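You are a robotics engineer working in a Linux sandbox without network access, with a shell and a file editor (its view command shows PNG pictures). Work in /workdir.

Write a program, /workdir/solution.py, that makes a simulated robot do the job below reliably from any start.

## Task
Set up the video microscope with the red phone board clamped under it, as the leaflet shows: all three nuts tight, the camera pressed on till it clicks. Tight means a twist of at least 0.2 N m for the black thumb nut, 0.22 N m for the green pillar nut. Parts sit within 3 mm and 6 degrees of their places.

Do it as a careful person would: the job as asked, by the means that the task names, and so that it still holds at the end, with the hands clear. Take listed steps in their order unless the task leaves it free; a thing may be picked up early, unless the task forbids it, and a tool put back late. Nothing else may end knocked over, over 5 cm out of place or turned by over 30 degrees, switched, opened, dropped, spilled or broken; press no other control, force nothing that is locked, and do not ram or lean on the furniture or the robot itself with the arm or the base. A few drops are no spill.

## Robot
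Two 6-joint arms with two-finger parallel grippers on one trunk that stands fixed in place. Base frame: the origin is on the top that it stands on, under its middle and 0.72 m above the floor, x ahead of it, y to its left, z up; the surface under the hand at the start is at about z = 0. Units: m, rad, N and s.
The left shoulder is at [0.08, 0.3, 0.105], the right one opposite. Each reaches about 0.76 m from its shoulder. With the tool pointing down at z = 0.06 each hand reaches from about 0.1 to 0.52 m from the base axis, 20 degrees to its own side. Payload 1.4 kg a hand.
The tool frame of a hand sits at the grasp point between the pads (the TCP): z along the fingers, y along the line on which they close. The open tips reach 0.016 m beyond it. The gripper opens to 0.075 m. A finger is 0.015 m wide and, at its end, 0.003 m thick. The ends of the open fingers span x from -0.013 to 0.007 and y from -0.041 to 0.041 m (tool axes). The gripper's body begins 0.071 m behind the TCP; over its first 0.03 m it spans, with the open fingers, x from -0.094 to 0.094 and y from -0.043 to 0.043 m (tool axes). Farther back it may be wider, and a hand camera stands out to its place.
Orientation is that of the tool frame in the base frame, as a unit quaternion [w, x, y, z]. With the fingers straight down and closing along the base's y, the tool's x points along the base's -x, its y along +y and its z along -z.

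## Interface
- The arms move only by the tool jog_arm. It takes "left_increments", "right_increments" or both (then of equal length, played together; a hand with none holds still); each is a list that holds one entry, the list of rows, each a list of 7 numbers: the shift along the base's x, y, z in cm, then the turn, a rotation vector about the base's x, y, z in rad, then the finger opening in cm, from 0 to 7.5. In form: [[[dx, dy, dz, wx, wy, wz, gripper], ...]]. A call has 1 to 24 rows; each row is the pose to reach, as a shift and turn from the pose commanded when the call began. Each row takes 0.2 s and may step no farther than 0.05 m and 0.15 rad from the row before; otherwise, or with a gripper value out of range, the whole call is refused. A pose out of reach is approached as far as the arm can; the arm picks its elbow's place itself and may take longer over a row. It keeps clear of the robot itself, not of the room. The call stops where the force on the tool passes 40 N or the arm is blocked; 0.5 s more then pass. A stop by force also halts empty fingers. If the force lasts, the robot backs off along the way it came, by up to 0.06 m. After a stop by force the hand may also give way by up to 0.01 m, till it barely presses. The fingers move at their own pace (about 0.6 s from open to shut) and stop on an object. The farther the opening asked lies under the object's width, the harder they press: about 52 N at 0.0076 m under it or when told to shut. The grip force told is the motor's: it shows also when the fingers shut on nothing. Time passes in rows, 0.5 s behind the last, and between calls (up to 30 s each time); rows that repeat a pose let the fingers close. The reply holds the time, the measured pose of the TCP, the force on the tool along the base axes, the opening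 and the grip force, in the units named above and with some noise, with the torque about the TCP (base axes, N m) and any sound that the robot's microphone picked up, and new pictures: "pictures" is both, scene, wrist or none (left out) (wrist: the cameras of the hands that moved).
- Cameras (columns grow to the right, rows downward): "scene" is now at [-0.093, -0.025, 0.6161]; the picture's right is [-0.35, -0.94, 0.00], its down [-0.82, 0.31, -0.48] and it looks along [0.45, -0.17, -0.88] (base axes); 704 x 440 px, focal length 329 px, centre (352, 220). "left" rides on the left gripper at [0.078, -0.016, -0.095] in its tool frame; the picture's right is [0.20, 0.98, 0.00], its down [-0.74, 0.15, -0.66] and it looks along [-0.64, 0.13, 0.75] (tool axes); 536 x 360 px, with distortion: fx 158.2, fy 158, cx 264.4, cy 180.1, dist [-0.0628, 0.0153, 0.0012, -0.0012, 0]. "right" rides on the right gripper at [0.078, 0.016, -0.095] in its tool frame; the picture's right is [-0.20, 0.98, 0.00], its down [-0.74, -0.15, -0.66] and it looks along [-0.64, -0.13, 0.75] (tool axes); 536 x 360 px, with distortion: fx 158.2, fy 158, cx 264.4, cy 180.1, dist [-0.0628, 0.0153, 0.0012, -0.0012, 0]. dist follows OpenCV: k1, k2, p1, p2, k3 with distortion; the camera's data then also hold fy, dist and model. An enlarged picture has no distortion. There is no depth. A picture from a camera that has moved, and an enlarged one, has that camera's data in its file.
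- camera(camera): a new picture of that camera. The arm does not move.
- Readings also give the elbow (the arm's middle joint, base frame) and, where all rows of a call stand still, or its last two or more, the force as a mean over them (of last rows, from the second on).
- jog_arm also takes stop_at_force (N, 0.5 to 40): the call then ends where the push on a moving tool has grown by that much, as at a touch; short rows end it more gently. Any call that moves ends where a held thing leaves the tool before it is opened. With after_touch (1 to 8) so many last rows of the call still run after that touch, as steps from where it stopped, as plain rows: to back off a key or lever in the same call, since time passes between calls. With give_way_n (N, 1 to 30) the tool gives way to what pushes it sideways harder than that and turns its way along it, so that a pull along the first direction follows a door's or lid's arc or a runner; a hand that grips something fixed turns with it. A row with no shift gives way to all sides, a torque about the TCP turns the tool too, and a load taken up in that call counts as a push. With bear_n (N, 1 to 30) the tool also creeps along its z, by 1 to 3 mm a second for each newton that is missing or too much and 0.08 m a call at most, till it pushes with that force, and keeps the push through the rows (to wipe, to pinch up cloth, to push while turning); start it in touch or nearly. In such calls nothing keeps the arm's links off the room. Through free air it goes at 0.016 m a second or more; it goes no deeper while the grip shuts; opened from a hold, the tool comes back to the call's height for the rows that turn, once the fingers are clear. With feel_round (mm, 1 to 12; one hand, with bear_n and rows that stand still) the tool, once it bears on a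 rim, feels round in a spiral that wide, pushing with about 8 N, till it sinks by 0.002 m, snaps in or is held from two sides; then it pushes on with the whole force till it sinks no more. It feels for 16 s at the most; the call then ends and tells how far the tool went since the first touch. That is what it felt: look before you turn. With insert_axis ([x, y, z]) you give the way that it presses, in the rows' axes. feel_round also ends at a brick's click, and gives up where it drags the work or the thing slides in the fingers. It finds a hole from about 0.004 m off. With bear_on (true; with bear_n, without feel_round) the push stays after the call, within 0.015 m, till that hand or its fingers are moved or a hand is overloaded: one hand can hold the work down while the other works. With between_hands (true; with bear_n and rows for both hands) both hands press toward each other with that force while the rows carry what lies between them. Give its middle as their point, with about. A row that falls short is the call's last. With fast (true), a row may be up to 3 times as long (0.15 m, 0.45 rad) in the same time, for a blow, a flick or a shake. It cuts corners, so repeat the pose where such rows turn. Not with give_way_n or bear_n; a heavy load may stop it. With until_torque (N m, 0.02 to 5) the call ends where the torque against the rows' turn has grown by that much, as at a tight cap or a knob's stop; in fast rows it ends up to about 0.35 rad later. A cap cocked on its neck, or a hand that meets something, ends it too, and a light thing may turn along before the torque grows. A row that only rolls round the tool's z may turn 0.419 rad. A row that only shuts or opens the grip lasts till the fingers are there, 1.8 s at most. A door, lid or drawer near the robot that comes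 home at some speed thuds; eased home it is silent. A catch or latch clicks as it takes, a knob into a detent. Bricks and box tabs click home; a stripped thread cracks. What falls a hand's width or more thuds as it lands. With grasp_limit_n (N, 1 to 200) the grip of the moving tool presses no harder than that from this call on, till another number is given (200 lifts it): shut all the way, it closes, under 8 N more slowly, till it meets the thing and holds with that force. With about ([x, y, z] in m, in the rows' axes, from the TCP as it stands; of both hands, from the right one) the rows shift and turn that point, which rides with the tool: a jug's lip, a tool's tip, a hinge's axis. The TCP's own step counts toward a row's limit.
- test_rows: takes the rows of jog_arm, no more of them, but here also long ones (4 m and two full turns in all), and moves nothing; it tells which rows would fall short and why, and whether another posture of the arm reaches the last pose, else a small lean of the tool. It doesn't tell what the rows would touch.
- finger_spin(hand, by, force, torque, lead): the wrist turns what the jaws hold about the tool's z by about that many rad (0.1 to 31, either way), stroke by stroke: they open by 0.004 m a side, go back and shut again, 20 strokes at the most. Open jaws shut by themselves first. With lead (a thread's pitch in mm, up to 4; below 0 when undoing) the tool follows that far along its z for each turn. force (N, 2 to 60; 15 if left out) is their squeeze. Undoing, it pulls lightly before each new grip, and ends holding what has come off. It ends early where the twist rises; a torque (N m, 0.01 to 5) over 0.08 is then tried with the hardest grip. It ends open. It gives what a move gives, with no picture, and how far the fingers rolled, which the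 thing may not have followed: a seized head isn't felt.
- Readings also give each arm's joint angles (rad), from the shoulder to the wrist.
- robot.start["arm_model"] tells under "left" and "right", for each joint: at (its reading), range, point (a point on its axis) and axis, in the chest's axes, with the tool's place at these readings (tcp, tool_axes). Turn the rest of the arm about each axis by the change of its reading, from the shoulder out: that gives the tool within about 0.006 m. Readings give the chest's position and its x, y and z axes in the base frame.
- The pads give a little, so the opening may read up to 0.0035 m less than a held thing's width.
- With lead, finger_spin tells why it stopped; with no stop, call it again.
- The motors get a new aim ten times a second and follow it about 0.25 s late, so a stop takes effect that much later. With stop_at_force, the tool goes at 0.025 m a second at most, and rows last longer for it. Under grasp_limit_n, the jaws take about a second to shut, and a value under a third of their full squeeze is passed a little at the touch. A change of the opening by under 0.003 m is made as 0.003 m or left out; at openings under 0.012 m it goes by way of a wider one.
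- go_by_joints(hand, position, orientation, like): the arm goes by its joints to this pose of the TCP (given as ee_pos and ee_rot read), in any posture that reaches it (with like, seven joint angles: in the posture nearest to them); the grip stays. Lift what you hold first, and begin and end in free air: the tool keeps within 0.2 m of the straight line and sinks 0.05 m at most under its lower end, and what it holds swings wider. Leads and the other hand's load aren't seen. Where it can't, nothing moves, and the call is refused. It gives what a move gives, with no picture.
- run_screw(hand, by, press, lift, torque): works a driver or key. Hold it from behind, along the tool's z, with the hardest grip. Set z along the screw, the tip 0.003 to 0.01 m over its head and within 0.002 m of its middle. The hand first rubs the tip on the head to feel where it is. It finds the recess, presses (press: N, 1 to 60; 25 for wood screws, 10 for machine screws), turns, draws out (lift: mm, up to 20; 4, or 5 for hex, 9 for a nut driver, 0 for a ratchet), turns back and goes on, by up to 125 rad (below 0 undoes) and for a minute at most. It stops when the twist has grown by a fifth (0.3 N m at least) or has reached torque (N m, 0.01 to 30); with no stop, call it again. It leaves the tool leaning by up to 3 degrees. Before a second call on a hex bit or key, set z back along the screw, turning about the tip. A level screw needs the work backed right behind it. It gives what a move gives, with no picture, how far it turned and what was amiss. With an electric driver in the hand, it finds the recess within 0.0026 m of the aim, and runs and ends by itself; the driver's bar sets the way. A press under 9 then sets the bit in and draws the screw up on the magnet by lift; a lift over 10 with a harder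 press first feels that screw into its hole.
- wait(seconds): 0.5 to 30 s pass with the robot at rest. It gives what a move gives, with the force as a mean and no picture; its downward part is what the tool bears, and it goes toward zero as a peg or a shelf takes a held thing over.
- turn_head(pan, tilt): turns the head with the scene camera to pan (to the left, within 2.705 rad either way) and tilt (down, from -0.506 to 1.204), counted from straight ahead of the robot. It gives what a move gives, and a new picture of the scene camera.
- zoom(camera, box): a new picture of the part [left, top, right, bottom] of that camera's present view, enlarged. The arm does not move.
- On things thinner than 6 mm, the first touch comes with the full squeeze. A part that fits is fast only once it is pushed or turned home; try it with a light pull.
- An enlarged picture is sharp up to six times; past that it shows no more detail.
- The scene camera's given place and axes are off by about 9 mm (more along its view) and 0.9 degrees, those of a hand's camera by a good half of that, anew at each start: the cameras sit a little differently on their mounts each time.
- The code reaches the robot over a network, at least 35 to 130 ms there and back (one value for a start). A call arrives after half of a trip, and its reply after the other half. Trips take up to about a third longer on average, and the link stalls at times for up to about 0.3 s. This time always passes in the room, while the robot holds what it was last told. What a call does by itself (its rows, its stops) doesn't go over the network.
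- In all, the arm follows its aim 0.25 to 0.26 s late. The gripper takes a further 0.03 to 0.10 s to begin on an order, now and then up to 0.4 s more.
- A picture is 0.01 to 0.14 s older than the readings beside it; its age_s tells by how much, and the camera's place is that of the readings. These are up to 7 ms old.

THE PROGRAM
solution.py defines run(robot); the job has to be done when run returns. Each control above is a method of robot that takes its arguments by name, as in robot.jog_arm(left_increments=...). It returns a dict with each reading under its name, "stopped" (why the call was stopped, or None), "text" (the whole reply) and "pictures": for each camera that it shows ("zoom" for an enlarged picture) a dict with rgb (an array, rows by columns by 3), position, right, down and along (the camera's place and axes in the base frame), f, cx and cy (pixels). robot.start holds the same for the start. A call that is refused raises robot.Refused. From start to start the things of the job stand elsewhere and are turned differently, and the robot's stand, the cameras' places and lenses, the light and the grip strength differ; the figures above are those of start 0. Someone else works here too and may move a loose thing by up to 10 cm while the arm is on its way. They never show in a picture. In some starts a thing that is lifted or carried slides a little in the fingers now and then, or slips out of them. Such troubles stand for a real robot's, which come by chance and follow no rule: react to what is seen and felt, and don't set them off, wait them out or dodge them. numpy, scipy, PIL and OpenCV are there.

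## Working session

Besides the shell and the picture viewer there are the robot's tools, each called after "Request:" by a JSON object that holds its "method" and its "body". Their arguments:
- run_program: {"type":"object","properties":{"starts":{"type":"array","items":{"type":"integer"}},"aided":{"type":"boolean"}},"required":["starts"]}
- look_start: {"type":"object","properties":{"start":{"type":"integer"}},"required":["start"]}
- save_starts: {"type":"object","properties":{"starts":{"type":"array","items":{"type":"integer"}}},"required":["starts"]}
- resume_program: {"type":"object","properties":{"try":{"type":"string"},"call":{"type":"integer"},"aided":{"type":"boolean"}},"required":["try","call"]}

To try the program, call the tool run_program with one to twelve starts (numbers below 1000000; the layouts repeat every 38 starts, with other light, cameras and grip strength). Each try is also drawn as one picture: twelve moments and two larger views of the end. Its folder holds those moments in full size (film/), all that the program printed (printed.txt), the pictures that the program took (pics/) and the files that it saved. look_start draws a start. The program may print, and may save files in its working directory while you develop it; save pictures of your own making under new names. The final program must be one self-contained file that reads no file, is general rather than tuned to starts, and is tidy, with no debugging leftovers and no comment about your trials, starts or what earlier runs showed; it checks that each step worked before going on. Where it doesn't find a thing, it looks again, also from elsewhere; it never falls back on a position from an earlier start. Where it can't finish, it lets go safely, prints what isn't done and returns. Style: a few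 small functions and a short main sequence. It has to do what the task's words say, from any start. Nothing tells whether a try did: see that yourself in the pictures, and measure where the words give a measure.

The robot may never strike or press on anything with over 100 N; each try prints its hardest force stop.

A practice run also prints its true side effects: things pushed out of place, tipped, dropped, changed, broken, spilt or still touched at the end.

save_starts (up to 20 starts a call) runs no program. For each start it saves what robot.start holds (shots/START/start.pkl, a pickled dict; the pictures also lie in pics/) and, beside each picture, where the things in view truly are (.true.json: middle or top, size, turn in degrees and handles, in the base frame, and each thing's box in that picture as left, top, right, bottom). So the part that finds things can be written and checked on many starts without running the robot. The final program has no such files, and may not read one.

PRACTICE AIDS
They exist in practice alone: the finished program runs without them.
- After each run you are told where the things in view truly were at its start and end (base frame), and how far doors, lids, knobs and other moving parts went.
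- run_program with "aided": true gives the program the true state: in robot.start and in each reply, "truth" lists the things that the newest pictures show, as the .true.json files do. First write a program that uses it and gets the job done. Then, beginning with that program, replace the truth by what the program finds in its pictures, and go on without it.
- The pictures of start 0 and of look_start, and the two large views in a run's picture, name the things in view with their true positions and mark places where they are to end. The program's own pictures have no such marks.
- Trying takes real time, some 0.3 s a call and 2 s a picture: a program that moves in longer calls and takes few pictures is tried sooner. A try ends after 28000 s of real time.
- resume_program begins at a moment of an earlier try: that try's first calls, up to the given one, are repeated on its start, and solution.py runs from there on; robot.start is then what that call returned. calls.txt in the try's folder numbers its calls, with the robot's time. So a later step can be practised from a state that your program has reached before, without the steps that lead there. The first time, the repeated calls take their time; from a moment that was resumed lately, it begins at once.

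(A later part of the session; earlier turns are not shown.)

```bash
cd /workdir && cat dev/src/90_main.py dev/src/60_bench.py
```

```text
# ---------------------------------------------------------------- the job

def prepare(bench):
    """Finds the stand and the parts, and learns the errors of the arms and cameras."""
    for arm in bench.arms:
        rise(arm)
    survey_table(bench)
    if not bench.stand.found:
        find_again(bench, bench.stand)
    calibrate(bench)
    for part in bench.parts:
        if not part.found:
            search(bench, part)


def deliver(bench, plan):
    """Brings the held part to its seat, fastens it and lets go."""
    part = plan.part
    if not (part.loose and part.engaged):
        lift(bench, plan)
        carry(bench, plan)
        if part.shape is BOARD:
            lay(bench, plan)
        else:
            enter(bench, plan)
            if not part.seat.twist:
                slide(bench, plan)
    if part.seat.twist:
        screw_down(plan)
    if part.seat.click:
        press_on(plan)
    let_go(plan, part.seat.host)
    check(bench, plan)
    if part.shape in (CRADLE, BOARD):
        nudge(bench, plan)
    if not part.seated:
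        raise Trouble(f'the {part.name} does not sit right')


def advance(bench, part):
    """Takes the part to its seat or, if it lies badly for that, it or another to a handier place."""
    for thing in (bench.stand, *bench.parts):
        if not thing.found and (thing.mapped or thing in (bench.stand, part) or part.shape is BRACKET):
            find_again(bench, thing)
            if thing.dropped:
                examine(bench, thing)
    bench.plan = plan = choose(bench, part)
    fetch(bench, plan)
    if plan.stopover is None:
        deliver(bench, plan)
    else:
        lift(bench, plan)
        set_down(bench, plan)


def withdraw(bench, arm):
    """Raises an empty hand over the loose things, as far as there is room."""
    path, room = [], min(bench.clearance(arm, [arm.q], arm.width)[0], 10) - 1
    for rise in np.arange(10, 125 - arm.T[2, 3], 10):
        q = arm.solve(lifted(arm.aimed, rise))
        if q is None or bench.clearance(arm, [q], arm.width)[0] < room:
            break
        path.append(q)
    arm.send(path)


def recover(bench, plan):
    """Frees the hand after something went wrong."""
    part, arm = plan.part, plan.arm
    if arm.held and part.engaged and plan.stopover is None:
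        plan.drop = max(part.miss[2], 0)
        let_go(plan, part.seat.host)
        check(bench, plan)
    elif arm.held:
        lift(bench, plan)
        spots = [part.origin] if part.shape is BOARD else free_spots(bench, part) or [part.origin]
        spots += [] if part.origin[2, 2] > 0.7 else free_spots(bench, part, part.lie(part.origin))
        set_down(bench, min((setting_down(bench, [plan], T) for T in spots), key=lambda way: way.cost))
    else:
        if arm.width < plan.pinch.width + 6:
            arm.grip(plan.opening)
        if part.near_seat and plan.stopover is None:
            check(bench, plan)
        elif not part.found:
            withdraw(bench, arm)


def install(bench, part):
    """Brings one part to its seat, beginning anew whenever something goes wrong."""
    unfinished = None
    for _ in range(14):
        try:
            if unfinished:
                recover(bench, unfinished)
            bench.plan = unfinished = None
            if not part.seated:
                advance(bench, part)
        except Trouble as trouble:
            print(f'{trouble}; trying again')
            unfinished = bench.plan
            if unfinished:
                unfinished.part.failed.append(unfinished)
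        if part.seated and not unfinished:
            return
    raise Hopeless(f'the {part.name} could not be put in its place')


def finish(bench):
    """Lays down what is still held and takes both hands clear."""
    for arm in bench.arms:
        try:
            if arm.held:
                recover(bench, bench.plan)
            bench.park(arm)
        except Trouble as trouble:
            print(f'The {arm.hand} hand is not clear: {trouble}')


def run(robot):
    bench = Bench(robot)
    add_kit(bench)
    try:
        prepare(bench)
        for part in bench.parts:
            install(bench, part)
    except (Trouble, Hopeless) as trouble:
        print(f'Stopped: {trouble}. Not in place:', ', '.join(part.name for part in bench.parts if not part.seated))
    finish(bench)
# ---------------------------------------------------------------- the bench: things, looking and finding a way

ROUND = 24                                        # the symmetry given to round things
ON_TABLE = spread((25, 25, 0.1), (0.001, 0.001, 0.2))
MODEL_ERROR = spread(0.12, 0.003)
LEAST_ROOMS = 0.5, -1.5, -3.5                     # round the hand at a grasp, which is reckoned with some mm to spare
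GIRTH = np.repeat([74.0, 97.5], [8, 4])           # the robot keeps its arms apart as if their spines were this thick


class Thing(Frame):
    """Something with a shape. It lies at height rest till it is moved, and looks the same after each 1/symmetry turn."""

    def __init__(self, belief, name, shape, symmetry=1, rest=0.0):
        super().__init__(belief, None, pose(), spread(0, 0))
        self.name, self.shape, self.symmetry, self.rest = name, shape, symmetry, rest
        self.found = self.mapped = self.dropped = self.seated = False

    @property
    def middle(self):
        return apply(self.T, self.shape.middle)

    @property
    def corners(self):
        return apply(self.T, self.shape.corners)

    @property
    def upright(self):
        return self.T[2, 2] > 0.7

    def lose(self):
        self.attach(None)
        self.found, self.dropped, self.rest = False, True, 0.0

    def turns(self):
        return [pose(R=rz(2 * PI * k / self.symmetry)) for k in range(self.symmetry)]

    @property
    def reversible(self):
        """Whether it is the same either way up."""
        return len(self.shape.solids) == 1

    def lies(self, rolls=(1, 2, 3)):
        """The ways in which it may lie on the table: upright or, once it has fallen, rolled over about its length."""
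        size, lies = self.shape.hi - self.shape.lo, [pose((0, 0, self.rest))]
        for quarters in rolls[:self.dropped * (1 if self.reversible else 3)]:
            R = (ry if size[1] > size[0] + 1 else rx)(quarters * PI / 2)
            *base, height = np.abs(R) @ size
            if min(base) > 0.37 * height:
                lies.append(pose((0, 0, -(self.shape.corners @ R[2]).min()), R))
        return lies

    def lie(self, T):
        """The way in which it lies at that pose."""
        return max(self.lies(), key=lambda lie: max(lie[2, :3] @ (T @ turn)[2, :3] for turn in self.turns()))


class Clutter:
    """How far points are from whatever else stands about: all that could lie behind pixels which don't show bare mat."""
    CELL, CORNER, COUNT = 10.0, np.array([-400.0, -1100.0, 0.0]), (140, 220, 72)

    def __init__(self, surveys):
        floor = np.stack(np.meshgrid(*map(np.arange, self.COUNT[:2]), 0, indexing='ij'), -1)[:, :, 0] * self.CELL + self.CORNER
        free, mat = np.zeros((*floor.shape[:2], 30), bool), np.zeros(floor.shape[:2], bool)
        for survey in surveys:
            survey.camera.recall(survey.view)
            bare = cv2.morphologyEx(survey.mat.astype(np.uint8), cv2.MORPH_OPEN, np.ones((7, 7))) > 0
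            clear = cv2.morphologyEx((bare | survey.covered).astype(np.uint8), cv2.MORPH_CLOSE, np.ones((5, 5))) > 0
            for level in reversed(range(free.shape[2])):
                pixels = survey.view.project(floor + UP * level * self.CELL)
                inside = survey.view.inside(pixels)
                free[..., level] |= inside & (survey.lookup(clear, pixels) | survey.lookup(survey.robot, pixels) & (floor[..., 0] < 150))
            mat |= inside & survey.lookup(bare, pixels)
        labels, _ = ndimage.label(ndimage.binary_opening(mat))
        rows = np.argwhere(labels == np.bincount(labels[labels > 0]).argmax())
        table = cv2.fillConvexPoly(np.zeros(mat.shape, np.uint8), cv2.convexHull(np.r_[rows, rows * (0, 1)][:, ::-1].astype(np.int32)), 1)
        height = np.where(free.any(2), np.minimum((free.argmax(2) + 1) // 2, 8), self.COUNT[2])
        height[floor[..., 0] < 20] = 0
        tall, rows = ndimage.median_filter(height, 2) == self.COUNT[2], np.arange(self.COUNT[0])[:, None]
        behind = rows - np.maximum.accumulate(np.where(~tall & (table > 0), rows, -99))
        height = np.where(tall & (behind < 15), 2 * behind + 2, height)                 # the leaflets lean back
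        self.set_heights(ndimage.median_filter(np.where(table, height, self.COUNT[2]), 2))

    def set_heights(self, height):
        self.height, self.room = height, np.full(self.COUNT, np.inf, np.float32)
        for level in np.unique(height[height > 0]):
            aside, above = ndimage.distance_transform_edt(height < level), np.maximum(np.arange(self.COUNT[2]) - level + 1, 0)
            self.room = np.minimum(self.room, self.CELL * np.hypot(aside[..., None], above, dtype=np.float32))

    def distance(self, points):
        return ndimage.map_coordinates(self.room, ((points - self.CORNER) / self.CELL).T, order=1, mode='nearest')


class Bench:
    def __init__(self, robot):
        self.robot, self.belief = robot, Belief()
        self.arms = [Arm(robot, self.belief, hand) for hand in SIDE]
        self.arms[1].other, self.arms[0].other = self.arms
        self.head = Head(robot, self.belief)
        self.plan, self.least_room = None, LEAST_ROOMS[0]
        self.things, self.surveys, self.clutter, self.chance = [], [], None, np.random.default_rng(0)
        self.jaws, self.stand = Thing(self.belief, 'fingers', None), self.add(Thing(self.belief, 'stand', STAND))

    def add(self, thing):
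        self.things.append(thing)
        return thing

    @property
    def parts(self):
        return [thing for thing in self.things if isinstance(thing, Part)]

    def scene(self, *without):
        return [(thing.shape, thing.T) for thing in self.things if thing.found and thing not in without]

    def robot_bodies(self):
        return [body for arm in self.arms for body in arm.bodies(arm.q)] + [MAST]

    def see(self, view, camera, thing, slack=None, least=0.45, others=None):
        """Fits the thing to the view and learns from that; tells whether it is there.

        slack tells which frames may have slipped, and how far; it is emptied when the view shows that they have.
        """
        view.T = camera.T
        if others is None:
            arm = camera.parent
            others = self.scene(thing) + (self.robot_bodies() if camera is self.head else arm.bodies(arm.q)[:1] + arm.other.bodies(arm.other.q))
        doubt = thing.doubt(camera) + MODEL_ERROR
        fit = locate(view, thing.shape, thing.T, doubt, others)
        if slack:
            known, enough = self.belief.P.copy(), max(0.5 * fit.count, 35 + 0.6 * thing.shape.radius)
            for frame, cov in slack.items():
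                frame.loosen(cov)
            wide = thing.doubt(camera) + MODEL_ERROR
            if fit.score < 0.85:
                far = locate(view, thing.shape, thing.T, wide, others)
                fit = far if far.score > max(fit.score + 0.15, 0.6) and far.count > enough else fit
            surprise = gap(thing.T, fit.T)
            if fit.score < 0.6 or fit.count <= enough or surprise @ (np.linalg.inv(doubt) - np.linalg.inv(wide)) @ surprise < 14:
                self.belief.P = known
            else:
                slack.clear()
        return fit.count >= 12 and fit.score >= least and self.learn(camera, thing, fit)

    def learn(self, camera, thing, fit):
        """Takes in a fit, allowing for a model that is a little off, most of all in the distance that its size tells."""
        carry, sight = lever(fit.T[:3, 3] - fit.middle), np.r_[fit.middle - camera.T[:3, 3], 0, 0, 0] * 0.2 / thing.shape.radius
        soften = np.linalg.inv(np.eye(6) + fit.info @ (carry @ MODEL_ERROR @ carry.T + np.outer(sight, sight)))
        self.belief.observe(thing.slope(camera), soften @ fit.info, soften @ (fit.pull + fit.info @ gap(thing.T, fit.T)))
        return True

    def look(self, camera, things, slack=None, points=None):
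        """Takes one picture of the things and gives those that it shows. The slack goes for the first and the last."""
        points = np.concatenate([thing.corners for thing in things]) if points is None else points
        if not camera.face(points):
            return []
        view = camera.zoom(points, 16.0 if slack else 8.0)
        return [thing for thing in things if self.see(view, camera, thing, slack if thing in (things[0], things[-1]) else None)]

    def look_round(self, arm, things, slack, points=None):
        """Looks from both hands and from the head. If one of them finds a slip, those before it look again."""
        cameras, shown = [arm.camera, arm.other.camera, self.head], []
        for k, camera in enumerate(cameras):
            unused = bool(slack)
            shown += self.look(camera, things, slack, points)
            if unused and not slack:
                cameras += cameras[:k]
        return shown

    def clearance(self, arm, path, opening, load=None, without=(), beside=(PARKED,)):
        """The least room round the arm, and round a load (points in the tool frame), at each of these joint angles.

        beside lists the joint angles that the other arm takes meanwhile.
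        """
        balls = np.array([arm.balls(q, opening) for q in path])
        if load is not None:
            balls = np.concatenate([balls, [np.c_[apply(arm.tool(q), load), np.zeros(len(load))] for q in path]], 1)
        radius = padded(balls[..., 3])
        room = np.minimum(balls[..., 2] + 6, self.clutter.distance(balls[..., :3].reshape(-1, 3)).reshape(radius.shape) + 6) - radius
        own = [(FOOT_ZONE, arm.foot), (FOOT, arm.foot), MAST]
        others = [(FOOT_ZONE, arm.other.foot), (COLUMN_ZONE, arm.other.foot), *(body for q in beside for body in arm.other.bodies(q))]
        for bodies, extra in ((self.scene(*without), 0), (own, 4), (others, 7)):
            for shape, T in bodies:
                local = apply(inv(T), balls[..., :3])
                near = ((local > shape.lo - radius[..., None] - 40) & (local < shape.hi + radius[..., None] + 40)).all(-1)
                room[near] = np.minimum(room[near], shape.distance(local[near]) - radius[near] - extra)
        for k, q in enumerate(path):
            upper = apply(inv(arm.mount.T @ pose(links(q)[0], rz(q[0]) @ ry(q[1]))), balls[k, 8:, :3])
            room[k, 8:] = np.minimum(room[k, 8:], UPPER_LINK.distance(upper) - radius[k, 8:] - 6)
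        apart = cdist(np.concatenate([arm.spine(q) for q in path]), np.concatenate([arm.other.spine(q) for q in beside]))
        apart = apart - np.tile(GIRTH, len(path))[:, None] - np.tile(GIRTH, len(beside))
        return np.minimum(room.min(1), 2 * apart.reshape(len(path), -1).min(1)).clip(max=40)

    def travel(self, arm, q, opening=None):
        """Takes the arm to those joint angles, with the other one out of the way. The fingers only move in free air."""
        self.park(arm.other)
        if opening not in (None, arm.opening):
            self.swing(arm, Route(self, arm, arm.target).climb(arm.target)[-1])
            arm.grip(opening)
        self.swing(arm, q)

    def park(self, arm):
        if np.abs(arm.q - PARKED).max() > 0.15:
            self.swing(arm, PARKED)

    def swing(self, arm, q):
        for _ in range(3):
            try:
                return arm.swing(*Route(self, arm, q).find())
            except Stopped as stop:
                print(f'The {arm.hand} arm was held up: {stop}')
        raise Trouble(f'the {arm.hand} arm does not get through')


class Route:
    """The search for a way along which an arm, with what it holds, can swing to a goal."""

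    def __init__(self, bench, arm, goal):
        self.bench, self.arm, self.ends = bench, arm, [arm.target, goal]
        self.load = None if arm.held is None else apply(arm.held.local, arm.held.shape.sketch)
        self.chance, self.checked, self.ample = bench.chance, {}, 22
        self.tight = self.room(self.ends) - 2

    def room(self, path):
        arm = self.arm
        room = self.bench.clearance(arm, path, arm.width if arm.held else max(arm.width, arm.opening), self.load, [arm.held], [arm.other.q])
        return np.where([arm.nimble(q) for q in path], room, np.minimum(room, 0))

    def tips(self, path):
        return np.array([self.arm.tool(q)[:3, 3] for q in path])

    def free(self, path):
        """Where there is room enough; near its ends the way may be as tight as they are."""
        away = np.linalg.norm(self.tips(path)[:, None] - self.tips(self.ends), axis=2)
        return self.room(path) > np.minimum((self.tight + self.ample / 150 * away).min(1), self.ample)

    def climb(self, q):
        """Short steps from q toward ever more room."""
        steps = []
        for _ in range(10):
            tries = q + joint_moves(q, unit(self.chance.normal(size=(40, 6)) + (0, 0, 1, 0, 0, 0)) * 22 / LEVERAGE, 30.0)
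            room = self.room(tries)
            q = tries[room.argmax()]
            steps.append(q)
            if room.max() > 34:
                break
        return steps

    def level_stops(self):
        """Stops over the straight swing, and nearer to the foot and farther from it, with the tool turned as it is there."""
        stops = [self.arm.solve(self.arm.raised(pose(out * rz(q[0])[:, 0]) @ self.arm.tool(q), rise))
                 for q, rise, out in product(np.linspace(*self.ends, 4), (0, 45, 90, 135), (0, -70, 70)) if rise or out]
        return [q for q in stops if q is not None]

    def shortest(self, nodes):
        """The shortest chain of nodes from the first to the second with all its links free, or None."""
        spots = np.c_[np.array(nodes) * (60, 60, 60, 60, 60, 40), self.tips(nodes)]
        cost = np.linalg.norm(spots[:, None] - spots, axis=2) ** 1.05 + 40
        if self.arm.held:                                 # a load is best kept low
            cost *= 1 + (spots[:, None, 8] + spots[:, 8]) / 250
        while True:
            for (a, b), free in self.checked.items():
                cost[a, b] = cost[b, a] = cost[a, b] if free else np.inf
            before, chain = dijkstra(cost, indices=1, return_predecessors=True)[1], [0]
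            if before[0] < 0 or len(self.checked) > 900:
                return None
            while chain[-1] != 1:
                chain.append(before[chain[-1]])
            for link in zip(chain, chain[1:]):
                if link not in self.checked:
                    self.checked[link] = self.free(joint_steps(nodes[link[0]], nodes[link[1]], 12.0, 0.1)).all()
                if not self.checked[link]:
                    break
            else:
                return [nodes[k] for k in chain[1:]]

    def find(self):
        nodes = list(self.ends)
        for attempt, self.ample in enumerate((22, 22, 22, 15, 15, 10, 10)):
            stops = self.level_stops() if self.arm.held and not attempt else []
            self.checked = {link: free for link, free in self.checked.items() if free or attempt not in (3, 5)}
            for end in self.ends:
                steps = self.climb(end)
                tucked = np.r_[steps[-1][0], -0.45, 1.2, 1.2, 0, steps[-1][5]]
                stops += steps + [steps[-1] + share * (tucked - steps[-1]) - (0, rise, 0, 0, 0, 0) + self.chance.normal(0, 0.1 * attempt, 6)
                                  for share in (0, 0.2, 0.45, 0.9) for rise in (0, 0.15, 0.35) if share or rise]
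            nodes += [q for q, free in zip(stops, self.free(stops)) if free]
            way = self.shortest(nodes)
            if way:
                return way
        raise Trouble('there is no clear way for the arm')
```

```bash
cd /workdir && cat dev/src/85_skills.py
```

```text
# ---------------------------------------------------------------- picking and placing

STAND_DECK = 22.9                                 # just over the blocks of the clamps
NUDGED, FALLEN = spread((12, 12, 0.3), (0.003, 0.003, 0.2)), spread((8, 8, 4), (0.1, 0.1, 0.2))


def in_hand(part, slide, across=0.4):
    """The doubt about a held part that may have slid that far between the fingers, mostly downward."""
    carry, down = lever(part.local[:3, 3]), np.r_[part.parent.T[2, :3] * (slide, 0, slide), 0, 0, 0]
    return carry @ (spread((across * slide, 0.1, across * slide), (0.004, 0.025 * slide, 0.004)) + np.outer(down, down)) @ carry.T


def over(part, goal, height):
    """The tool's pose that holds the part that high over its goal."""
    T = lifted(goal, height)
    return part.parent.eased(T @ inv(part.local), T[:3, 3]) if height > part.seat.snug + 4 else T @ inv(part.local)


def look_at_held(bench, part):
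    """Looks how the part hangs in the fingers."""
    bench.look(part.parent.camera, [part], {part: in_hand(part, 8.0, 0.6)})


def take_hold(plan):
    """Shuts the fingers on the part. That centres it between them, and squares it up unless it jams on its edges."""
    part, arm = plan.part, plan.arm
    arm.grip(0, max(plan.pinch.squeeze, 80 * abs(plan.skew)))
    excess = arm.width + 1.5 - plan.pinch.width
    if not -3.5 < excess < 3.5 + 22 * abs(plan.skew):
        part.dropped = True
        part.loosen(NUDGED)
        raise Trouble(f'the fingers did not shut on the {part.name}')
    x, _, z, _, pitch, _ = gap(pose(), inv(part.T @ plan.approach) @ arm.T)
    part.put(arm, arm.T @ inv((plan.approach if excess > 5 else plan.grasp) @ pose((x, 0, z), ry(pitch))), spread(0, 0))
    part.loosen(in_hand(part, 0.5, 1.2 + 15 * abs(plan.skew)) + spread(0, 0.1 * abs(plan.skew)))
    arm.held, arm.held_width, arm.clicked = part, arm.width, False


def likeliest_lie(view, part, others):
    """The evidence, pose and lie that suit a close view of a fallen part best. Each way up is fitted roughly, and again where the best one lies."""
    believed = part.lie(part.T)
    best = 0, part.T, believed
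    for doubt in (FALLEN, FALLEN / 9):
        _, seen, was = best
        for lie in part.lies():
            T = seen if (lie == was).all() else levelled(seen, was) @ inv(was) @ lie
            T = pose((apply(seen, part.shape.middle) - apply(T, part.shape.middle)) * (1, 1, 0)) @ T
            T = locate(view, part.shape, T, doubt, others).T
            merit = evidence(view, part.shape, T, others) * (1.12 if (lie == believed).all() else 1)
            best = max(best, (merit, T, lie), key=lambda find: find[0])
    return best


def tell_lie(bench, arm, part):
    """Looks from close by which way up a part lies that has fallen; some of its sides are much alike from afar."""
    view = arm.camera.zoom(part.corners, 16)
    merit, T, lie = likeliest_lie(view, part, bench.scene(part) + arm.bodies(arm.q)[:1])
    if merit > 15 and (lie != part.lie(part.T)).any():
        part.put(None, *repose(bench, part, T, lie, view.T[:3, 3]))


def examine(bench, part):
    """Takes the nearer hand to where it can tell how a fallen part lies."""
    arm = min(bench.arms, key=lambda arm: norm(arm.foot[:3, 3] - part.middle))
    choices = outlooks(bench, arm, part.middle)
    for q in islice((q for q in choices if in_sight(arm, q, part.corners, bench.scene(part) + arm.bodies(q)[:1]).mean() > 0.9), 1):
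        bench.travel(arm, q, WIDE_OPEN)
        tell_lie(bench, arm, part)
        bench.look(arm.camera, [part], {part: FALLEN, arm: SWAY})


def make_sure(bench, plan, margin=12):
    """Looks from the hand, or else from the head, whether the part still lies where the plan has it."""
    part, arm = plan.part, plan.arm
    part.loosen(spread((1, 1, 0), (0, 0, 0.02)))
    slack, round_it = {part: FALLEN if part.dropped else NUDGED}, np.concatenate([part.corners + margin * rz(k * PI / 2)[0] for k in range(4)])
    if hidden(bench, plan, arm.q, part.T):
        bench.look(bench.head, [part], slack, round_it)
    else:
        if part.dropped and margin and unit(arm.camera.T[:3, 3] - part.middle)[2] > 0.55:
            tell_lie(bench, arm, part)
        part.found = bool(bench.look(arm.camera, [part], {**slack, arm: SWAY}, round_it))
    if not part.found or norm(gap(part.origin @ plan.grasp, part.T @ plan.grasp) * (1, 1, 1, 12, 12, 0)) > 12:
        bench.plan = None if part.found else plan
        raise Trouble(f'the {part.name} is not where it was')


def fetch(bench, plan):
    """Goes to the part, makes sure of it from close by, if need be over what is in the way, and takes hold of it."""
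    part, arm = plan.part, plan.arm
    part.local = part.local @ plan.pick_turn
    part.origin = part.T
    before = backed(part.T @ plan.approach, STANDOFF)
    higher = (arm.solve(lifted(before, rise)) for rise in range(20, 140, 20) if hidden(bench, plan, arm.joints(before), part.T))
    for q in islice((q for q in higher if q is not None and not hidden(bench, plan, q, part.T) and bench.clearance(arm, [q], plan.opening)[0] > 5), 1):
        bench.travel(arm, q, plan.opening)
        make_sure(bench, plan)
    bench.travel(arm, arm.joints(before), plan.opening)
    for distance in (14, 0, 0):
        make_sure(bench, plan, distance)
        goal = backed(part.T @ plan.approach, distance)
        miss = arm.settle(goal, np.array([1.5, 1.5, 0.8]) + distance)
        if miss > 5 + distance + max(goal[2, 3] - arm.T[2, 3], 0):
            arm.line(backed(arm.T, STANDOFF - distance), 8.0)
            part.found = False
            raise Trouble(f'something is in the way at the {part.name}')
        if miss < 2.2 and not distance:
            break
    part.origin = part.T
    take_hold(plan)


def lift(bench, plan):
    """Raises the held part clear of the table, or of its guide, and looks how it hangs."""
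    part, arm = plan.part, plan.arm
    rise = part.seat.entry + 14 - part.miss[2] if part.near_seat else STANDOFF + part.origin[2, 3] - part.T[2, 3]
    while rise > 0 and arm.solve(arm.raised(arm.aimed, rise)) is None:
        rise -= 2
    arm.line(arm.raised(arm.aimed, max(rise, 0)), 8.0)
    part.loosen(in_hand(part, 0.6))
    look_at_held(bench, part)
    bench.look(bench.head, [part], {arm: SWAY})


def attend(bench, plan):
    """Takes the idle hand to where its camera sees the held part and its seat from another side than the working one."""
    part, arm, idle = plan.part, plan.arm, plan.arm.other
    spot, work = part.seat.T[:3, 3] + UP * part.seat.entry, [plan.goal @ pose(R=rz(-k * plan.sweep / 3)) @ plan.grasp for k in range(4)]
    beside = [arm.q, *(arm.joints(backed(lifted(T, plan.drop), back)) for T in work[:4 if plan.sweep else 1] for back in (0, STANDOFF))]
    side = unit((arm.camera.T[:3, 3] - spot)[:2])
    points = np.r_[apply(lifted(plan.goal, part.seat.entry + 6), part.shape.sketch), apply(plan.goal, part.shape.sketch)]
    bodies = bench.scene(part) + arm.bodies(arm.q)

    def cost(way):
        return abs(norm(way) - 240) / 200 + 2 * abs(unit(way)[2] - 0.5) + abs(unit(way[:2]) @ side) / 2

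    choices = outlooks(bench, idle, spot, cost, [q for q in beside if q is not None])
    shown = [in_sight(idle, q, points, bodies + idle.bodies(q)[:1]).mean() - k / 200 for k, q in enumerate(choices)]
    try:
        if choices:
            bench.swing(idle, choices[np.argmax(shown)])
    except Trouble:
        bench.park(idle)


def see_stand(bench, arm):
    """Makes sure of the stand, which slides easily, from the idle hand and the head, or else from the working hand."""
    stand = bench.stand
    stand.loosen(spread((0.1, 0.1, 0), (0, 0, 0.001)))
    seen = bench.look(arm.other.camera, [stand], {stand: NUDGED / 4, arm.other: SWAY}) + bench.look(bench.head, [stand], {stand: NUDGED / 4})
    if not (seen or bench.look(arm.camera, [stand], {stand: NUDGED / 4})):
        find_again(bench, stand)
        raise Trouble('the stand has shifted')


def watch(bench, plan):
    """Looks at the held part and what it is to go on, from both hands and from the head."""
    part, arm, stand = plan.part, plan.arm, bench.stand
    see_stand(bench, arm)
    spot = part.seat.T[:3, 3] + UP * part.seat.entry
    marks = [t for t in bench.things if t is stand or t.seated and t.shape.distance(apply(inv(t.T), spot[None]))[0] < 45]
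    near = np.r_[part.corners, spot + np.array([(x, y, -min(spot[2] - 10, 45)) for x in (-20, 20) for y in (-20, 20)])]
    part.loosen(in_hand(part, 0.5))
    look_at_held(bench, part)
    bench.look_round(arm, [*marks, part], {arm: SWAY}, near)


def allow_for_slide(bench, plan):
    """Makes sure that the hand has room at the seat with the part as it now hangs."""
    actual = replace(plan, grasp=inv(plan.part.local))
    if norm(gap(plan.grasp, actual.grasp) * (1, 1, 1, 50, 50, 50)) > 6:
        cost, plan.drop = seat_cost(bench, actual, plan.goal)
        if cost == np.inf:
            raise Trouble(f'the {plan.part.name} has slid too far in the fingers')


def carry(bench, plan):
    """Brings the held part close over its seat."""
    part, arm, entry = plan.part, plan.arm, plan.part.seat.entry
    allow_for_slide(bench, plan)
    stops = [arm.joints(over(part, plan.goal, entry + rise)) for rise in (26, 20, 14, 8)]
    stops = [q for q in stops if q is not None and arm.nimble(q)]
    if not stops:
        raise Trouble(f'the {part.name} cannot be held over its place')
    bench.travel(arm, stops[0])
    part.seat.allow_for_play()
    attend(bench, plan)
    watch(bench, plan)
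    allow_for_slide(bench, plan)
    arm.settle(over(part, plan.goal, entry + 6), 1.5)
    watch(bench, plan)


def wiggle(bench, plan, T, size, depth, hopping=False):
    """Rubs the held part round about the tool pose T, pressing lightly so that it drops into its guide, and lets it sink."""
    arm, axis, path = plan.arm, pose(apply(T, plan.part.local[:3, 3])), []
    way, twist = bench.chance.uniform(0, 2 * PI), (0.015 if size > 2 else 0.04) * (plan.part.symmetry < ROUND)
    for k in range(18):
        reach = size * math.sin(1.26 * k) * (not hopping)
        shift = pose(reach * rz(way + 0.29 * k)[:, 0] - 1.5 * UP, rz(twist * math.sin(0.9 * k)))
        hop = hopping * size / 400 * bench.chance.choice((-1, 1), 6) * bench.chance.uniform(0.6, 1.3, 6)
        path.append(arm.pushing(axis @ shift @ inv(axis) @ T, axis[:3, 3], 0.7) + hop)
    arm.send(arm.along(T, 2.5) + path + arm.along(lifted(T, -depth), 1.6, start=lifted(T, -3)))


def resting_height(plan):
    """How high over its seat the part is when the hand can take it no lower."""
    part, seat = plan.part, plan.part.seat
    tips = apply(inv(part.local), fingers(round(plan.arm.width)).corners)[:, 2].min()
    return seat.thread or (3.0 if seat.click else max(plan.drop, -tips))


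def beside_stud(plan, attempt):
    """Feels whether a nut that has gone down hangs free instead of resting on its thread."""
    part, arm = plan.part, plan.arm
    arm.line(lifted(arm.T, -part.miss[2] - 2.5), 2.0)
    free = part.miss[2] < 2.3 - attempt / 3
    arm.relax()
    if free:
        arm.loosen(SWAY)
    return free


def enter(bench, plan):
    """Gets the part into its guide. Where it catches, it is raised and tried again close by."""
    part, arm, level = plan.part, plan.arm, plan.part.seat.snug
    for attempt in range(20):
        goal = pose(0.6 * math.sqrt(attempt) * rz(2.4 * attempt)[:, 0]) @ plan.goal
        arm.glide(over(part, goal, level + 4))
        end = min(resting_height(plan), level)
        wiggle(bench, plan, over(part, goal, level), 4.0, min(7, level - end + 4), (attempt + (part.symmetry == ROUND)) % 2)
        down = part.miss[2] < max(level - 3.2, end + 1.5 + attempt / 20)
        if down and not (part.seat.twist and beside_stud(plan, attempt)):
            return
        arm.line(lifted(arm.T, level + 6 - part.miss[2]), 4.0)
        if part.seat.twist and part.miss[2] < level - 1.5:
            return arm.relax()
        if down or attempt % 3 == 1:
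            watch(bench, plan)
    raise Trouble(f'the {part.name} does not go onto its guide')


def lay(bench, plan):
    """Holds a part that is too thin to feel its pocket just over it, and shifts it till it is seen to be in line."""
    part, arm = plan.part, plan.arm
    for attempt in range(5):
        arm.settle(over(part, plan.goal, max(resting_height(plan), 1.5) + 1.0), np.array([0.4, 0.4, 0.9]))
        watch(bench, plan)
        if np.abs(part.corners - apply(plan.goal, part.shape.corners))[:, :2].max() < 0.55 + attempt / 10:
            return


def slide(bench, plan):
    """Follows the guide down. Where the part sticks, it is rocked and held more loosely."""
    part, arm, stuck = plan.part, plan.arm, 0
    while (way := part.miss[2] - resting_height(plan)) > 1.8 and stuck < 4:
        before = part.miss[2]
        arm.line(lifted(arm.T, -min(way + 3, 10)), 2.0)
        if before - part.miss[2] < min(way - 1.8, 4):
            stuck += 1
            if part.seat.let_go and part.symmetry > 1:
                arm.grip(0, 4)
            wiggle(bench, plan, arm.T, 1.0, 4)
    if way > max(part.seat.let_go - plan.drop, 4) or norm(part.miss[:2]) > 6:
        raise Trouble(f'the {part.name} does not go down')
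    plan.drop = max(part.miss[2], 0) * bool(part.seat.let_go)


def screw_down(plan):
    """Turns a nut clockwise, stroke by stroke, till three strokes running have ended against its twist."""
    part, arm, goal, tight = plan.part, plan.arm, plan.goal, 0
    shares = np.linspace(0, 1, int(plan.sweep / 0.13) + 2)
    arc = [arm.joints(lifted(goal, 0.5 - 2 * share) @ pose(R=rz(-plan.sweep * share)) @ plan.grasp) for share in shares]
    for _ in range(int(2.5 * part.seat.thread * 2 * PI / plan.sweep)):
        arm.opening = plan.pinch.width + 9
        reached = np.argmin([norm(q - arm.q) for q in arc])
        arm.send([arm.target, *joint_steps(arm.q, arc[reached], 10.0, 0.1)[1:-1], *arc[reached::-1]])
        arm.opening = 0
        try:
            arm.send([arm.target, *arc[1:]], until_torque=part.seat.twist + 0.1)
            tight = 0
        except Stopped as stop:
            tight = tight + 1 if 'torque' in str(stop) else 0
        part.put(arm, lifted(goal, part.seat.thread / 2), spread(1.0, 0.01))
        if tight == 3:
            part.loose = False
            return
    raise Trouble(f'the {part.name} does not come tight')


def press_on(plan):
    """Pushes the part straight down, harder and harder, till it clicks."""
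    part, arm = plan.part, plan.arm
    for force in range(4, 39, 2):
        T = over(part, plan.goal, part.miss[2])
        arm.send(joint_steps(arm.target, arm.pushing(T, part.middle, force), 8.0, 0.05)[1:])
        if arm.clicked:
            return
    raise Trouble(f'the {part.name} does not click')


def let_go(plan, host):
    """Opens the fingers and draws them back."""
    part, arm = plan.part, plan.arm
    arm.relax()
    arm.held = None
    part.attach(host)
    part.loose &= not (part.seat.click and arm.clicked)
    arm.grip(min(max(plan.pinch.width, arm.width) + (8 if host else 13), WIDE_OPEN))
    arm.line(backed(arm.aimed, arm.scope(arm.aimed, plan.retreat)), 8.0)


def touchdown(bench, plan):
    """The tool's pose at which the part as it now hangs meets the table at its stopover, level if that can be done."""
    part, goal = plan.part, plan.stopover @ plan.seat_turn
    level = pick_cost(bench, replace(plan, grasp=inv(part.local), skew=0), goal, [part]) < np.inf
    tool = goal @ (inv(part.local) if level else plan.grasp)
    return lifted(tool, apply(goal, part.shape.corners)[:, 2].min() - apply(tool @ part.local, part.shape.corners)[:, 2].min())


def set_down(bench, plan):
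    """Carries the held part to its stopover and leaves it there."""
    part, arm = plan.part, plan.arm
    bench.travel(arm, arm.joints(arm.raised(touchdown(bench, plan), STANDOFF)))
    look_at_held(bench, part)
    tool = touchdown(bench, plan)
    arm.settle(lifted(tool, 6), 2.5)
    arm.line(lifted(tool, -4), 2.0)
    let_go(plan, None)
    part.put(None, levelled(part.T, plan.stopover @ plan.seat_turn), spread((2, 2, 0.1), (0.001, 0.001, 0.04)))
    part.rest = part.T[2, 3] * part.upright
    if plan.lean:
        part.lose()


def vantages(bench, arm, point):
    """Leaves the hand where it is, then takes it out of the way, then to other places from which it sees the point."""
    yield
    bench.park(arm)
    yield
    for q in outlooks(bench, arm, point)[:9:4]:
        bench.travel(arm, q)
        yield


def check(bench, plan):
    """Looks whether the part sits on its seat, from elsewhere too if it does not show at once or seems to be off."""
    part, seat, arm, doubts = plan.part, plan.part.seat, plan.arm, 0
    astray = spread((2, 2, 1 + max(plan.drop / 2, min(seat.entry, 25) / 3)), 0.05)
    seat.allow_for_play()
    for _ in vantages(bench, arm, apply(seat.T, part.shape.middle)):
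        see_stand(bench, arm)
        part.put(seat.host, seat.T, spread((0.7, 0.7, 1.2), 0.02))
        part.found = part in bench.look_round(arm, [seat.host, part], {part: astray})
        doubts += part.found and not part.home
        if part.home or doubts == 2:
            break
    if not part.found:
        part.lose()
    part.loose |= bool(seat.twist) and not part.home
    part.seated = part.home and not part.loose


def pushers(bench, part, point, way):
    """Ways for fingertips to stand against that point of a seated flat part's edge, just over the blocks of the clamps.

    One finger of the open hand takes a long side; the nearly shut hand takes an end, astride the stud.
    """
    low, opening = STAND_DECK - part.seat.T[2, 3], 13 if way[1] else part.pinches[0].width + 9
    for arm, side, tilt in product(bench.arms, (1, -1), TILTS[4:]):
        pinch = Pinch(opening, low, low + 2.5)
        tool = pinch.tool(side, tilt)
        pad = apply(tool, PAD)
        reach = (pad[pad[:, 2] < pinch.high] @ way).max() if way[1] else -opening / 2
        yield Plan(part, arm, pinch, pose(point - reach * way) @ tool, abs(tilt))


def push_edge(bench, part, point, way, distance):
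    """Pushes a flat part that way, from that distance till that point of its edge is in its place."""
    def costed(plan):
        end = part.seat.T @ plan.grasp
        start = pose(-(distance + 4) * ahead) @ end
        return replace(plan, cost=plan.cost + strain(bench, plan.arm, [end, start, backed(start, STANDOFF)], plan.pinch.width, [part]))

    ahead = part.seat.T[:3, :3] @ way
    for plan in cheapest(map(costed, pushers(bench, part, point, way)))[:1]:
        arm, start = plan.arm, pose(-(distance + 4) * way) @ plan.grasp
        bench.travel(arm, arm.joints(backed(part.seat.T @ start, STANDOFF)), plan.pinch.width)
        for height in (8, 0):
            bench.look(arm.camera, [bench.stand], {arm: SWAY})
            if arm.settle(lifted(part.seat.T @ start, height), np.array([1.5, 1.5, 0.7]) + height) > 5 + height:
                arm.line(backed(arm.T, STANDOFF), 8.0)
                return arm
        for beyond in (2, 3.5, 5, 6.5):
            arm.line(part.seat.T @ pose(beyond * way) @ plan.grasp, 0.8)
            if gap(part.seat.T @ plan.grasp, arm.T)[:3] @ ahead > 0.8:
                break
        arm.line(lifted(part.seat.T @ start, 2), 3.0)
        arm.line(backed(arm.aimed, STANDOFF), 8.0)
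        return arm


def nudge(bench, plan):
    """Pushes a flat part that rides on its guides in between them, each time where its edge stands out most."""
    part, (x, y, _) = plan.part, plan.part.shape.hi
    points = np.array([(0, y, 0), (0, -y, 0), *((side * x, along, 0) for side in (1, -1) for along in (0, 22, -22))])
    ways = -np.sign(points) * np.where(points[:, :1], (1, 0, 0), (0, 1, 0))
    for _ in range(6):
        out = dots(points - apply(inv(part.seat.T) @ part.T, points), ways) - np.abs(points[:, 1] * ways[:, 0]) / 100
        if part.seated or not part.found or out.max() > 9:
            return
        k = np.argmax(out + bench.chance.normal(0, 0.25, len(out)))
        check(bench, replace(plan, arm=push_edge(bench, part, points[k], ways[k], max(out[k], 0)) or plan.arm))
```

```bash
cd /workdir && cat dev/src/50_arm.py | sed -n 1,258p; grep -n "TABLE_COLOUR" dev/src/*.py
```

```text
# ---------------------------------------------------------------- arms and cameras

# How far the joints may be from their readings: for good, in one posture, and after one move.
JOINT_ERROR = np.array([[15, 15, 18, 35, 35, 50], [4, 4, 5, 7, 7, 7], [1.8, 0.6, 0.6, 1, 1.5, 2]]) / 1000
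SWAY = np.diag((3 * JOINT_ERROR[1]) ** 2)                              # and now and then, as after a touch
PARKED = np.array([0.0, -0.7, 1.55, 0.6, 0.0, 0.0])
STIFFNESS = np.array([80, 80, 80, 10, 10, 10]) * 1000.0                # of the joints, in N mm per rad
SHAKE = 0.011, -0.009, 0.007, -0.005, 0.0035, -0.002, 0, 0
MOST_SAG, WIDE_OPEN, FULL_SQUEEZE = 12.0, 75.0, 200


class Stopped(Trouble):
    """A move ended before its last row."""


class Arm:
    """One arm. Its poses and joint angles are true ones, as far as they are known, not those that it reads."""

    def __init__(self, robot, belief, hand):
        self.robot, self.belief, self.hand = robot, belief, hand
        self.errors, self.slot = np.zeros(18), belief.claim(self, np.diag(JOINT_ERROR.ravel() ** 2))
        self.foot = pose((60, 300 * SIDE[hand], 0))
        self.mount = Frame(belief, None, self.foot, spread(3.5, (0.012, 0.012, 0)))
        self.other, self.held, self.held_width, self.clicked = None, None, 0.0, False
        self.read(robot.start)
        self.aim, self.sag, self.opening = self.reading, np.zeros(6), WIDE_OPEN
        self.camera = Camera(robot, belief, hand, self, spread(4.5, 0.006))

    def read(self, reply):
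        j, mirror = reply[self.hand + '_joint angles'], -SIDE[self.hand]
        q = np.array([mirror * j[0], j[1], j[3], j[4], mirror * (j[5] - PI / 2), mirror * j[6]])
        J, miss = jacobian(q)[:3], 1000 * np.array(reply[self.hand + '_ee_pos']) - (self.foot @ fk(q))[:3, 3]
        self.reading = q + J.T @ np.linalg.solve(J @ J.T + np.eye(3) * 200 ** 2, miss)
        self.width = 1000 * reply[self.hand + '_width']
        self.clicked |= any(line.startswith('heard') and ('snap' in line or 'click' in line) for line in reply.get('text', '').split('\n'))

    def tool(self, q):
        return self.mount.T @ fk(q)

    def joints(self, T):
        return ik(inv(self.mount.T) @ T)

    @property
    def offset(self):
        return self.errors.reshape(3, 6).sum(0)

    @property
    def q(self):
        return self.reading + self.offset

    @property
    def T(self):
        return self.tool(self.q)

    @property
    def target(self):
        """Where the joints would come to rest if nothing held them back."""
        return self.aim + self.offset - self.sag

    @property
    def aimed(self):
        return self.tool(self.target)

    def nudge(self, change):
        self.errors = self.errors + change

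    def slope(self):
        H = lever(self.T[:3, 3] - self.mount.T[:3, 3]) @ self.mount.slope()
        H[:, self.slot] = np.tile(jacobian(self.q), 3)
        return H

    def loosen(self, cov):
        self.belief.fade(slice(self.slot.start + 6, self.slot.start + 12), 1.0, cov)

    def leeway(self, q):
        """How far the joints are from their ends."""
        return min((q - self.offset - Q_LOW).min(), (Q_HIGH - q + self.offset).min())

    def nimble(self, q):
        """Whether the arm is well away from its ends, from full stretch, and from having its hand over its own foot."""
        return self.leeway(q) > 0.015 and q[2] > 0.44 and links(q)[3] @ rz(q[0])[:, 0] > 45

    def solve(self, T, margin=0.02):
        q = self.joints(T)
        return q if q is not None and self.leeway(q) > margin and q[2] > 0.45 else None

    def eased(self, T, point):
        """The pose T, leant outward a little about that point if it is too high or too far for the arm."""
        axis = unit(np.cross(UP, apply(T, -HAND) - self.foot[:3, 3]))
        for lean in np.arange(0, 0.17, 0.02):
            leant = pose(point, rot(-lean * axis)) @ pose(-point) @ T
            if (q := self.solve(leant, 0.03)) is not None and q[2] > 0.6:
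                return leant
        return T

    def raised(self, T, height):
        return self.eased(lifted(T, height), T[:3, 3] + UP * height)

    def scope(self, T, distance):
        """How much of that distance the joints let the tool draw back from T."""
        while distance > 0 and self.solve(backed(T, distance)) is None:
            distance -= 4
        return max(distance, 0)

    def take(self, reply):
        """Takes in the readings after a move; the arm that holds still creeps, too."""
        for arm in (self, self.other):
            before = arm.reading
            arm.read(reply)
            move = gap(fk(before), fk(arm.reading))
            kept = np.repeat([1, math.exp(-(norm(move[:3]) / 250) ** 2 - (norm(move[3:]) / 0.7) ** 2), 0], 6)
            arm.errors *= kept
            arm.belief.fade(arm.slot, kept, np.diag(JOINT_ERROR.ravel() ** 2 * (1 - kept ** 2)))

    def send(self, path, **options):
        """Runs through these joint angles, one row each."""
        while path:
            aims, begin = [q - self.offset + self.sag for q in path[:24]], fk(self.aim)
            lead = joint_steps(self.aim, aims[0], 46.0, 0.142)[1:-1]
            aims, path = (lead + aims)[:24], path[24 - len(lead):]
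            rows = [[*map(float, gap(begin, fk(q)) * (0.1, 0.1, 0.1, 1, 1, 1)), self.opening / 10] for q in aims]
            try:
                reply = self.robot.jog_arm(**{self.hand + '_increments': [rows]}, **options)
            except self.robot.Refused as refusal:
                raise Trouble(f'a move was refused: {refusal}') from refusal
            self.take(reply)
            self.aim = aims[-1]
            stop = reply['stopped'] or 'out of reach' in reply['text'] and 'a pose was out of reach'
            if stop:
                self.aim = self.reading
                self.take(self.robot.wait(seconds=1.0))
            if self.held and not self.opening and self.width < self.held_width - 5:
                lost, self.held = self.held, None
                lost.lose()
                raise Trouble(f'the {lost.name} slipped out of the fingers')
            if stop or 'leant on' in reply['text']:
                raise Stopped(stop or 'the arm touched something')

    def along(self, T, step=25.0, turn=0.1, start=None):
        """Joint angles on the straight line to T."""
        start = self.aimed if start is None else start
        way = gap(start, T)
        count = int(max(norm(way[:3]) / step, norm(way[3:]) / turn)) + 1
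        path = [self.solve(moved(start, way * (k + 1) / count), -0.01) for k in range(count)]
        if any(q is None for q in path):
            raise Trouble('a pose is out of reach')
        return path

    def line(self, T, step=25.0, **options):
        self.send(self.along(T, step), **options)

    def swing(self, *stops):
        """Goes straight in joint angles from each stop to the next, slowing down at each."""
        self.sag = np.zeros(6)
        path = [self.target]
        for stop in stops:
            steps = joint_steps(path[-1], stop, 32.0, 0.13)
            path += [(3 * steps[0] + steps[1]) / 4, *steps[1:-1], (steps[-2] + 3 * stop) / 4, stop]
        self.send(path[1:])

    def glide(self, T):
        """Goes to T and ends with a dying shake, which keeps friction from leaving an error and moves the tool as little as can be."""
        path = self.along(T, 12.0)
        J = jacobian(path[-1])[:3] * np.array([[1], [1], [2]])
        signs = min(product((1, -1), (1.3,), (1.3, -1.3), *[(1, -1)] * 3), key=lambda s: norm(J @ s))
        self.send(path + [path[-1] + size * np.array(signs) for size in SHAKE])

    def settle(self, T, within):
        """Goes to T through free air, and allows from then on for the sag that shows there. Gives how far off it ends."""
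        for _ in range(3):
            self.glide(T)
            miss = gap(self.T, T)
            if max(norm(miss[:3] / within), norm(miss[3:]) / (0.01 * np.max(within))) < 1:
                break
            self.sag = self.sag + 0.85 * joint_moves(self.q, miss, 35.0)
            self.sag *= MOST_SAG / max(norm(jacobian(self.q) @ self.sag * LEVERAGE), MOST_SAG)
        return norm(miss[:3])

    def pushing(self, T, point, force):
        """The joint angles to aim at, for the tool to stand at T and push that point straight down with that force."""
        q = self.along(T, start=T)[0]
        return q - force * (lever(point - T[:3, 3]) @ jacobian(q))[2] / STIFFNESS

    def relax(self):
        """Stops pushing."""
        self.line(self.T, 6.0)

    def grip(self, opening, squeeze=FULL_SQUEEZE):
        self.opening, self.sag = opening, np.zeros(6)
        with suppress(Stopped):
            self.send([self.target] * (3 if squeeze == FULL_SQUEEZE else 8), grasp_limit_n=squeeze)

    def bodies(self, q):
        """The arm at those joint angles, as shapes with their poses; the fingers come first, the foot last."""
        shoulder, elbow, _, root, T = links(q)
        frames = [T, T] + [pose(point, rz(q[0]) @ ry(q[1:k].sum())) for point, k in ((root, 4), (elbow, 3), (shoulder, 2))]
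        shapes = fingers(round(self.width), 1.5), PALM, WRIST_MOTOR, FORE_LINK, UPPER_LINK
        return [*zip(shapes, self.mount.T @ frames), (FOOT, self.foot)]

    def spine(self, q):
        """Points along the upper arm, the forearm and the hand at those joint angles."""
        shoulder, elbow, wrist, root, T = links(q)
        return apply(self.foot, np.r_[np.linspace(shoulder, elbow, 5)[:-1], np.linspace(elbow, wrist, 4), np.linspace(root, T[:3, 3], 4)])

    def balls(self, q, opening):
        """Balls that fill the arm at those joint angles, eight for its forearm and wrist first."""
        _, elbow, wrist, root, T = links(q)
        hand, motor = hand_balls(round(opening), -16 * SIDE[self.hand]), pose(root, rz(q[0]) @ ry(q[1:4].sum()))
        centres = np.r_[np.linspace(elbow, wrist, 6), apply(motor, [(-69, 0, -2), (-64, 0, -20)]), apply(T, hand[:, :3])]
        return np.c_[apply(self.mount.T, centres), np.r_[np.linspace(55, 42, 6), 34, 34, hand[:, 3]]]


class Camera(Frame):
    def __init__(self, robot, belief, name, parent, cov):
        self.robot, self.name, self.lens = robot, name, robot.start['pictures'][name]
        super().__init__(belief, parent, inv(parent.T) @ told_pose(self.lens), cov)
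        self.size = np.array(self.lens['rgb'].shape[1::-1])

    def pixels(self, points):
        """Where the points lie in its whole picture."""
        v = apply(inv(self.T), points)
        v = np.clip(v[:, :2] / np.maximum(v[:, 2:], 1.0), -2, 2)
        k1, k2 = self.lens['dist'][:2] if 'dist' in self.lens else (0, 0)
        r2 = dots(v, v)[:, None]
        return v * (1 + k1 * r2 + k2 * r2 ** 2) * self.lens['f'] + (self.lens['cx'], self.lens['cy'])

    def recall(self, view):
        view.T = self.T

    def face(self, points):
        """Whether any of the points lie in its picture."""
        return (np.abs(self.pixels(points) / self.size - 0.5) < 0.47).all(1).any()

    def enlarge(self, corner, size):
        box = [int(round(v)) for v in (*corner, *(corner + size))]
        return self.robot.zoom(camera=self.name, box=box)['pictures']['zoom']

    def zoom(self, points, margin=8.0):
        """An enlarged picture of the points."""
        pixels = np.clip(self.pixels(points), 0, self.size)
        lo, hi = pixels.min(0), pixels.max(0)
        margin *= self.lens['f'] / norm(np.mean(points, 0) - self.T[:3, 3])
        size = self.size * np.clip(((hi - lo + 2 * margin) / self.size).max(), 1 / 6, 0.8)
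        return View(self.enlarge(np.clip((lo + hi - size) / 2, 0, self.size - size), size), self.T)


class Head(Camera):
    """The scene camera; it rides on the pose that the robot tells for it."""

    def __init__(self, robot, belief):
        self.told = told_pose(robot.start['pictures']['scene'])
        super().__init__(robot, belief, 'scene', Frame(belief, None, self.told, spread(0, 0)), spread(8.0, 0.012))

    def turn(self, pan, tilt=1.0):
        picture = self.robot.turn_head(pan=pan, tilt=tilt)['pictures']['scene']
        self.parent.local = self.told = told_pose(picture)
        self.loosen(spread(0.2, 0.0005))
        return picture
dev/src/10_solid.py:108:TABLE_COLOUR = np.array([134.0, 158.0, 149.0])
dev/src/10_solid.py:113:    depth, colour = np.full(len(rays), np.inf), np.tile(TABLE_COLOUR, (len(rays), 1))
dev/src/25_search.py:19:    d = seen - tones(TABLE_COLOUR)
dev/src/25_search.py:32:        mat = TABLE_COLOUR
dev/src/25_search.py:36:        self.rgb = cv2.transform(cv2.GaussianBlur(view.rgb, (0, 0), 1.0), np.diag(TABLE_COLOUR / mat))
```

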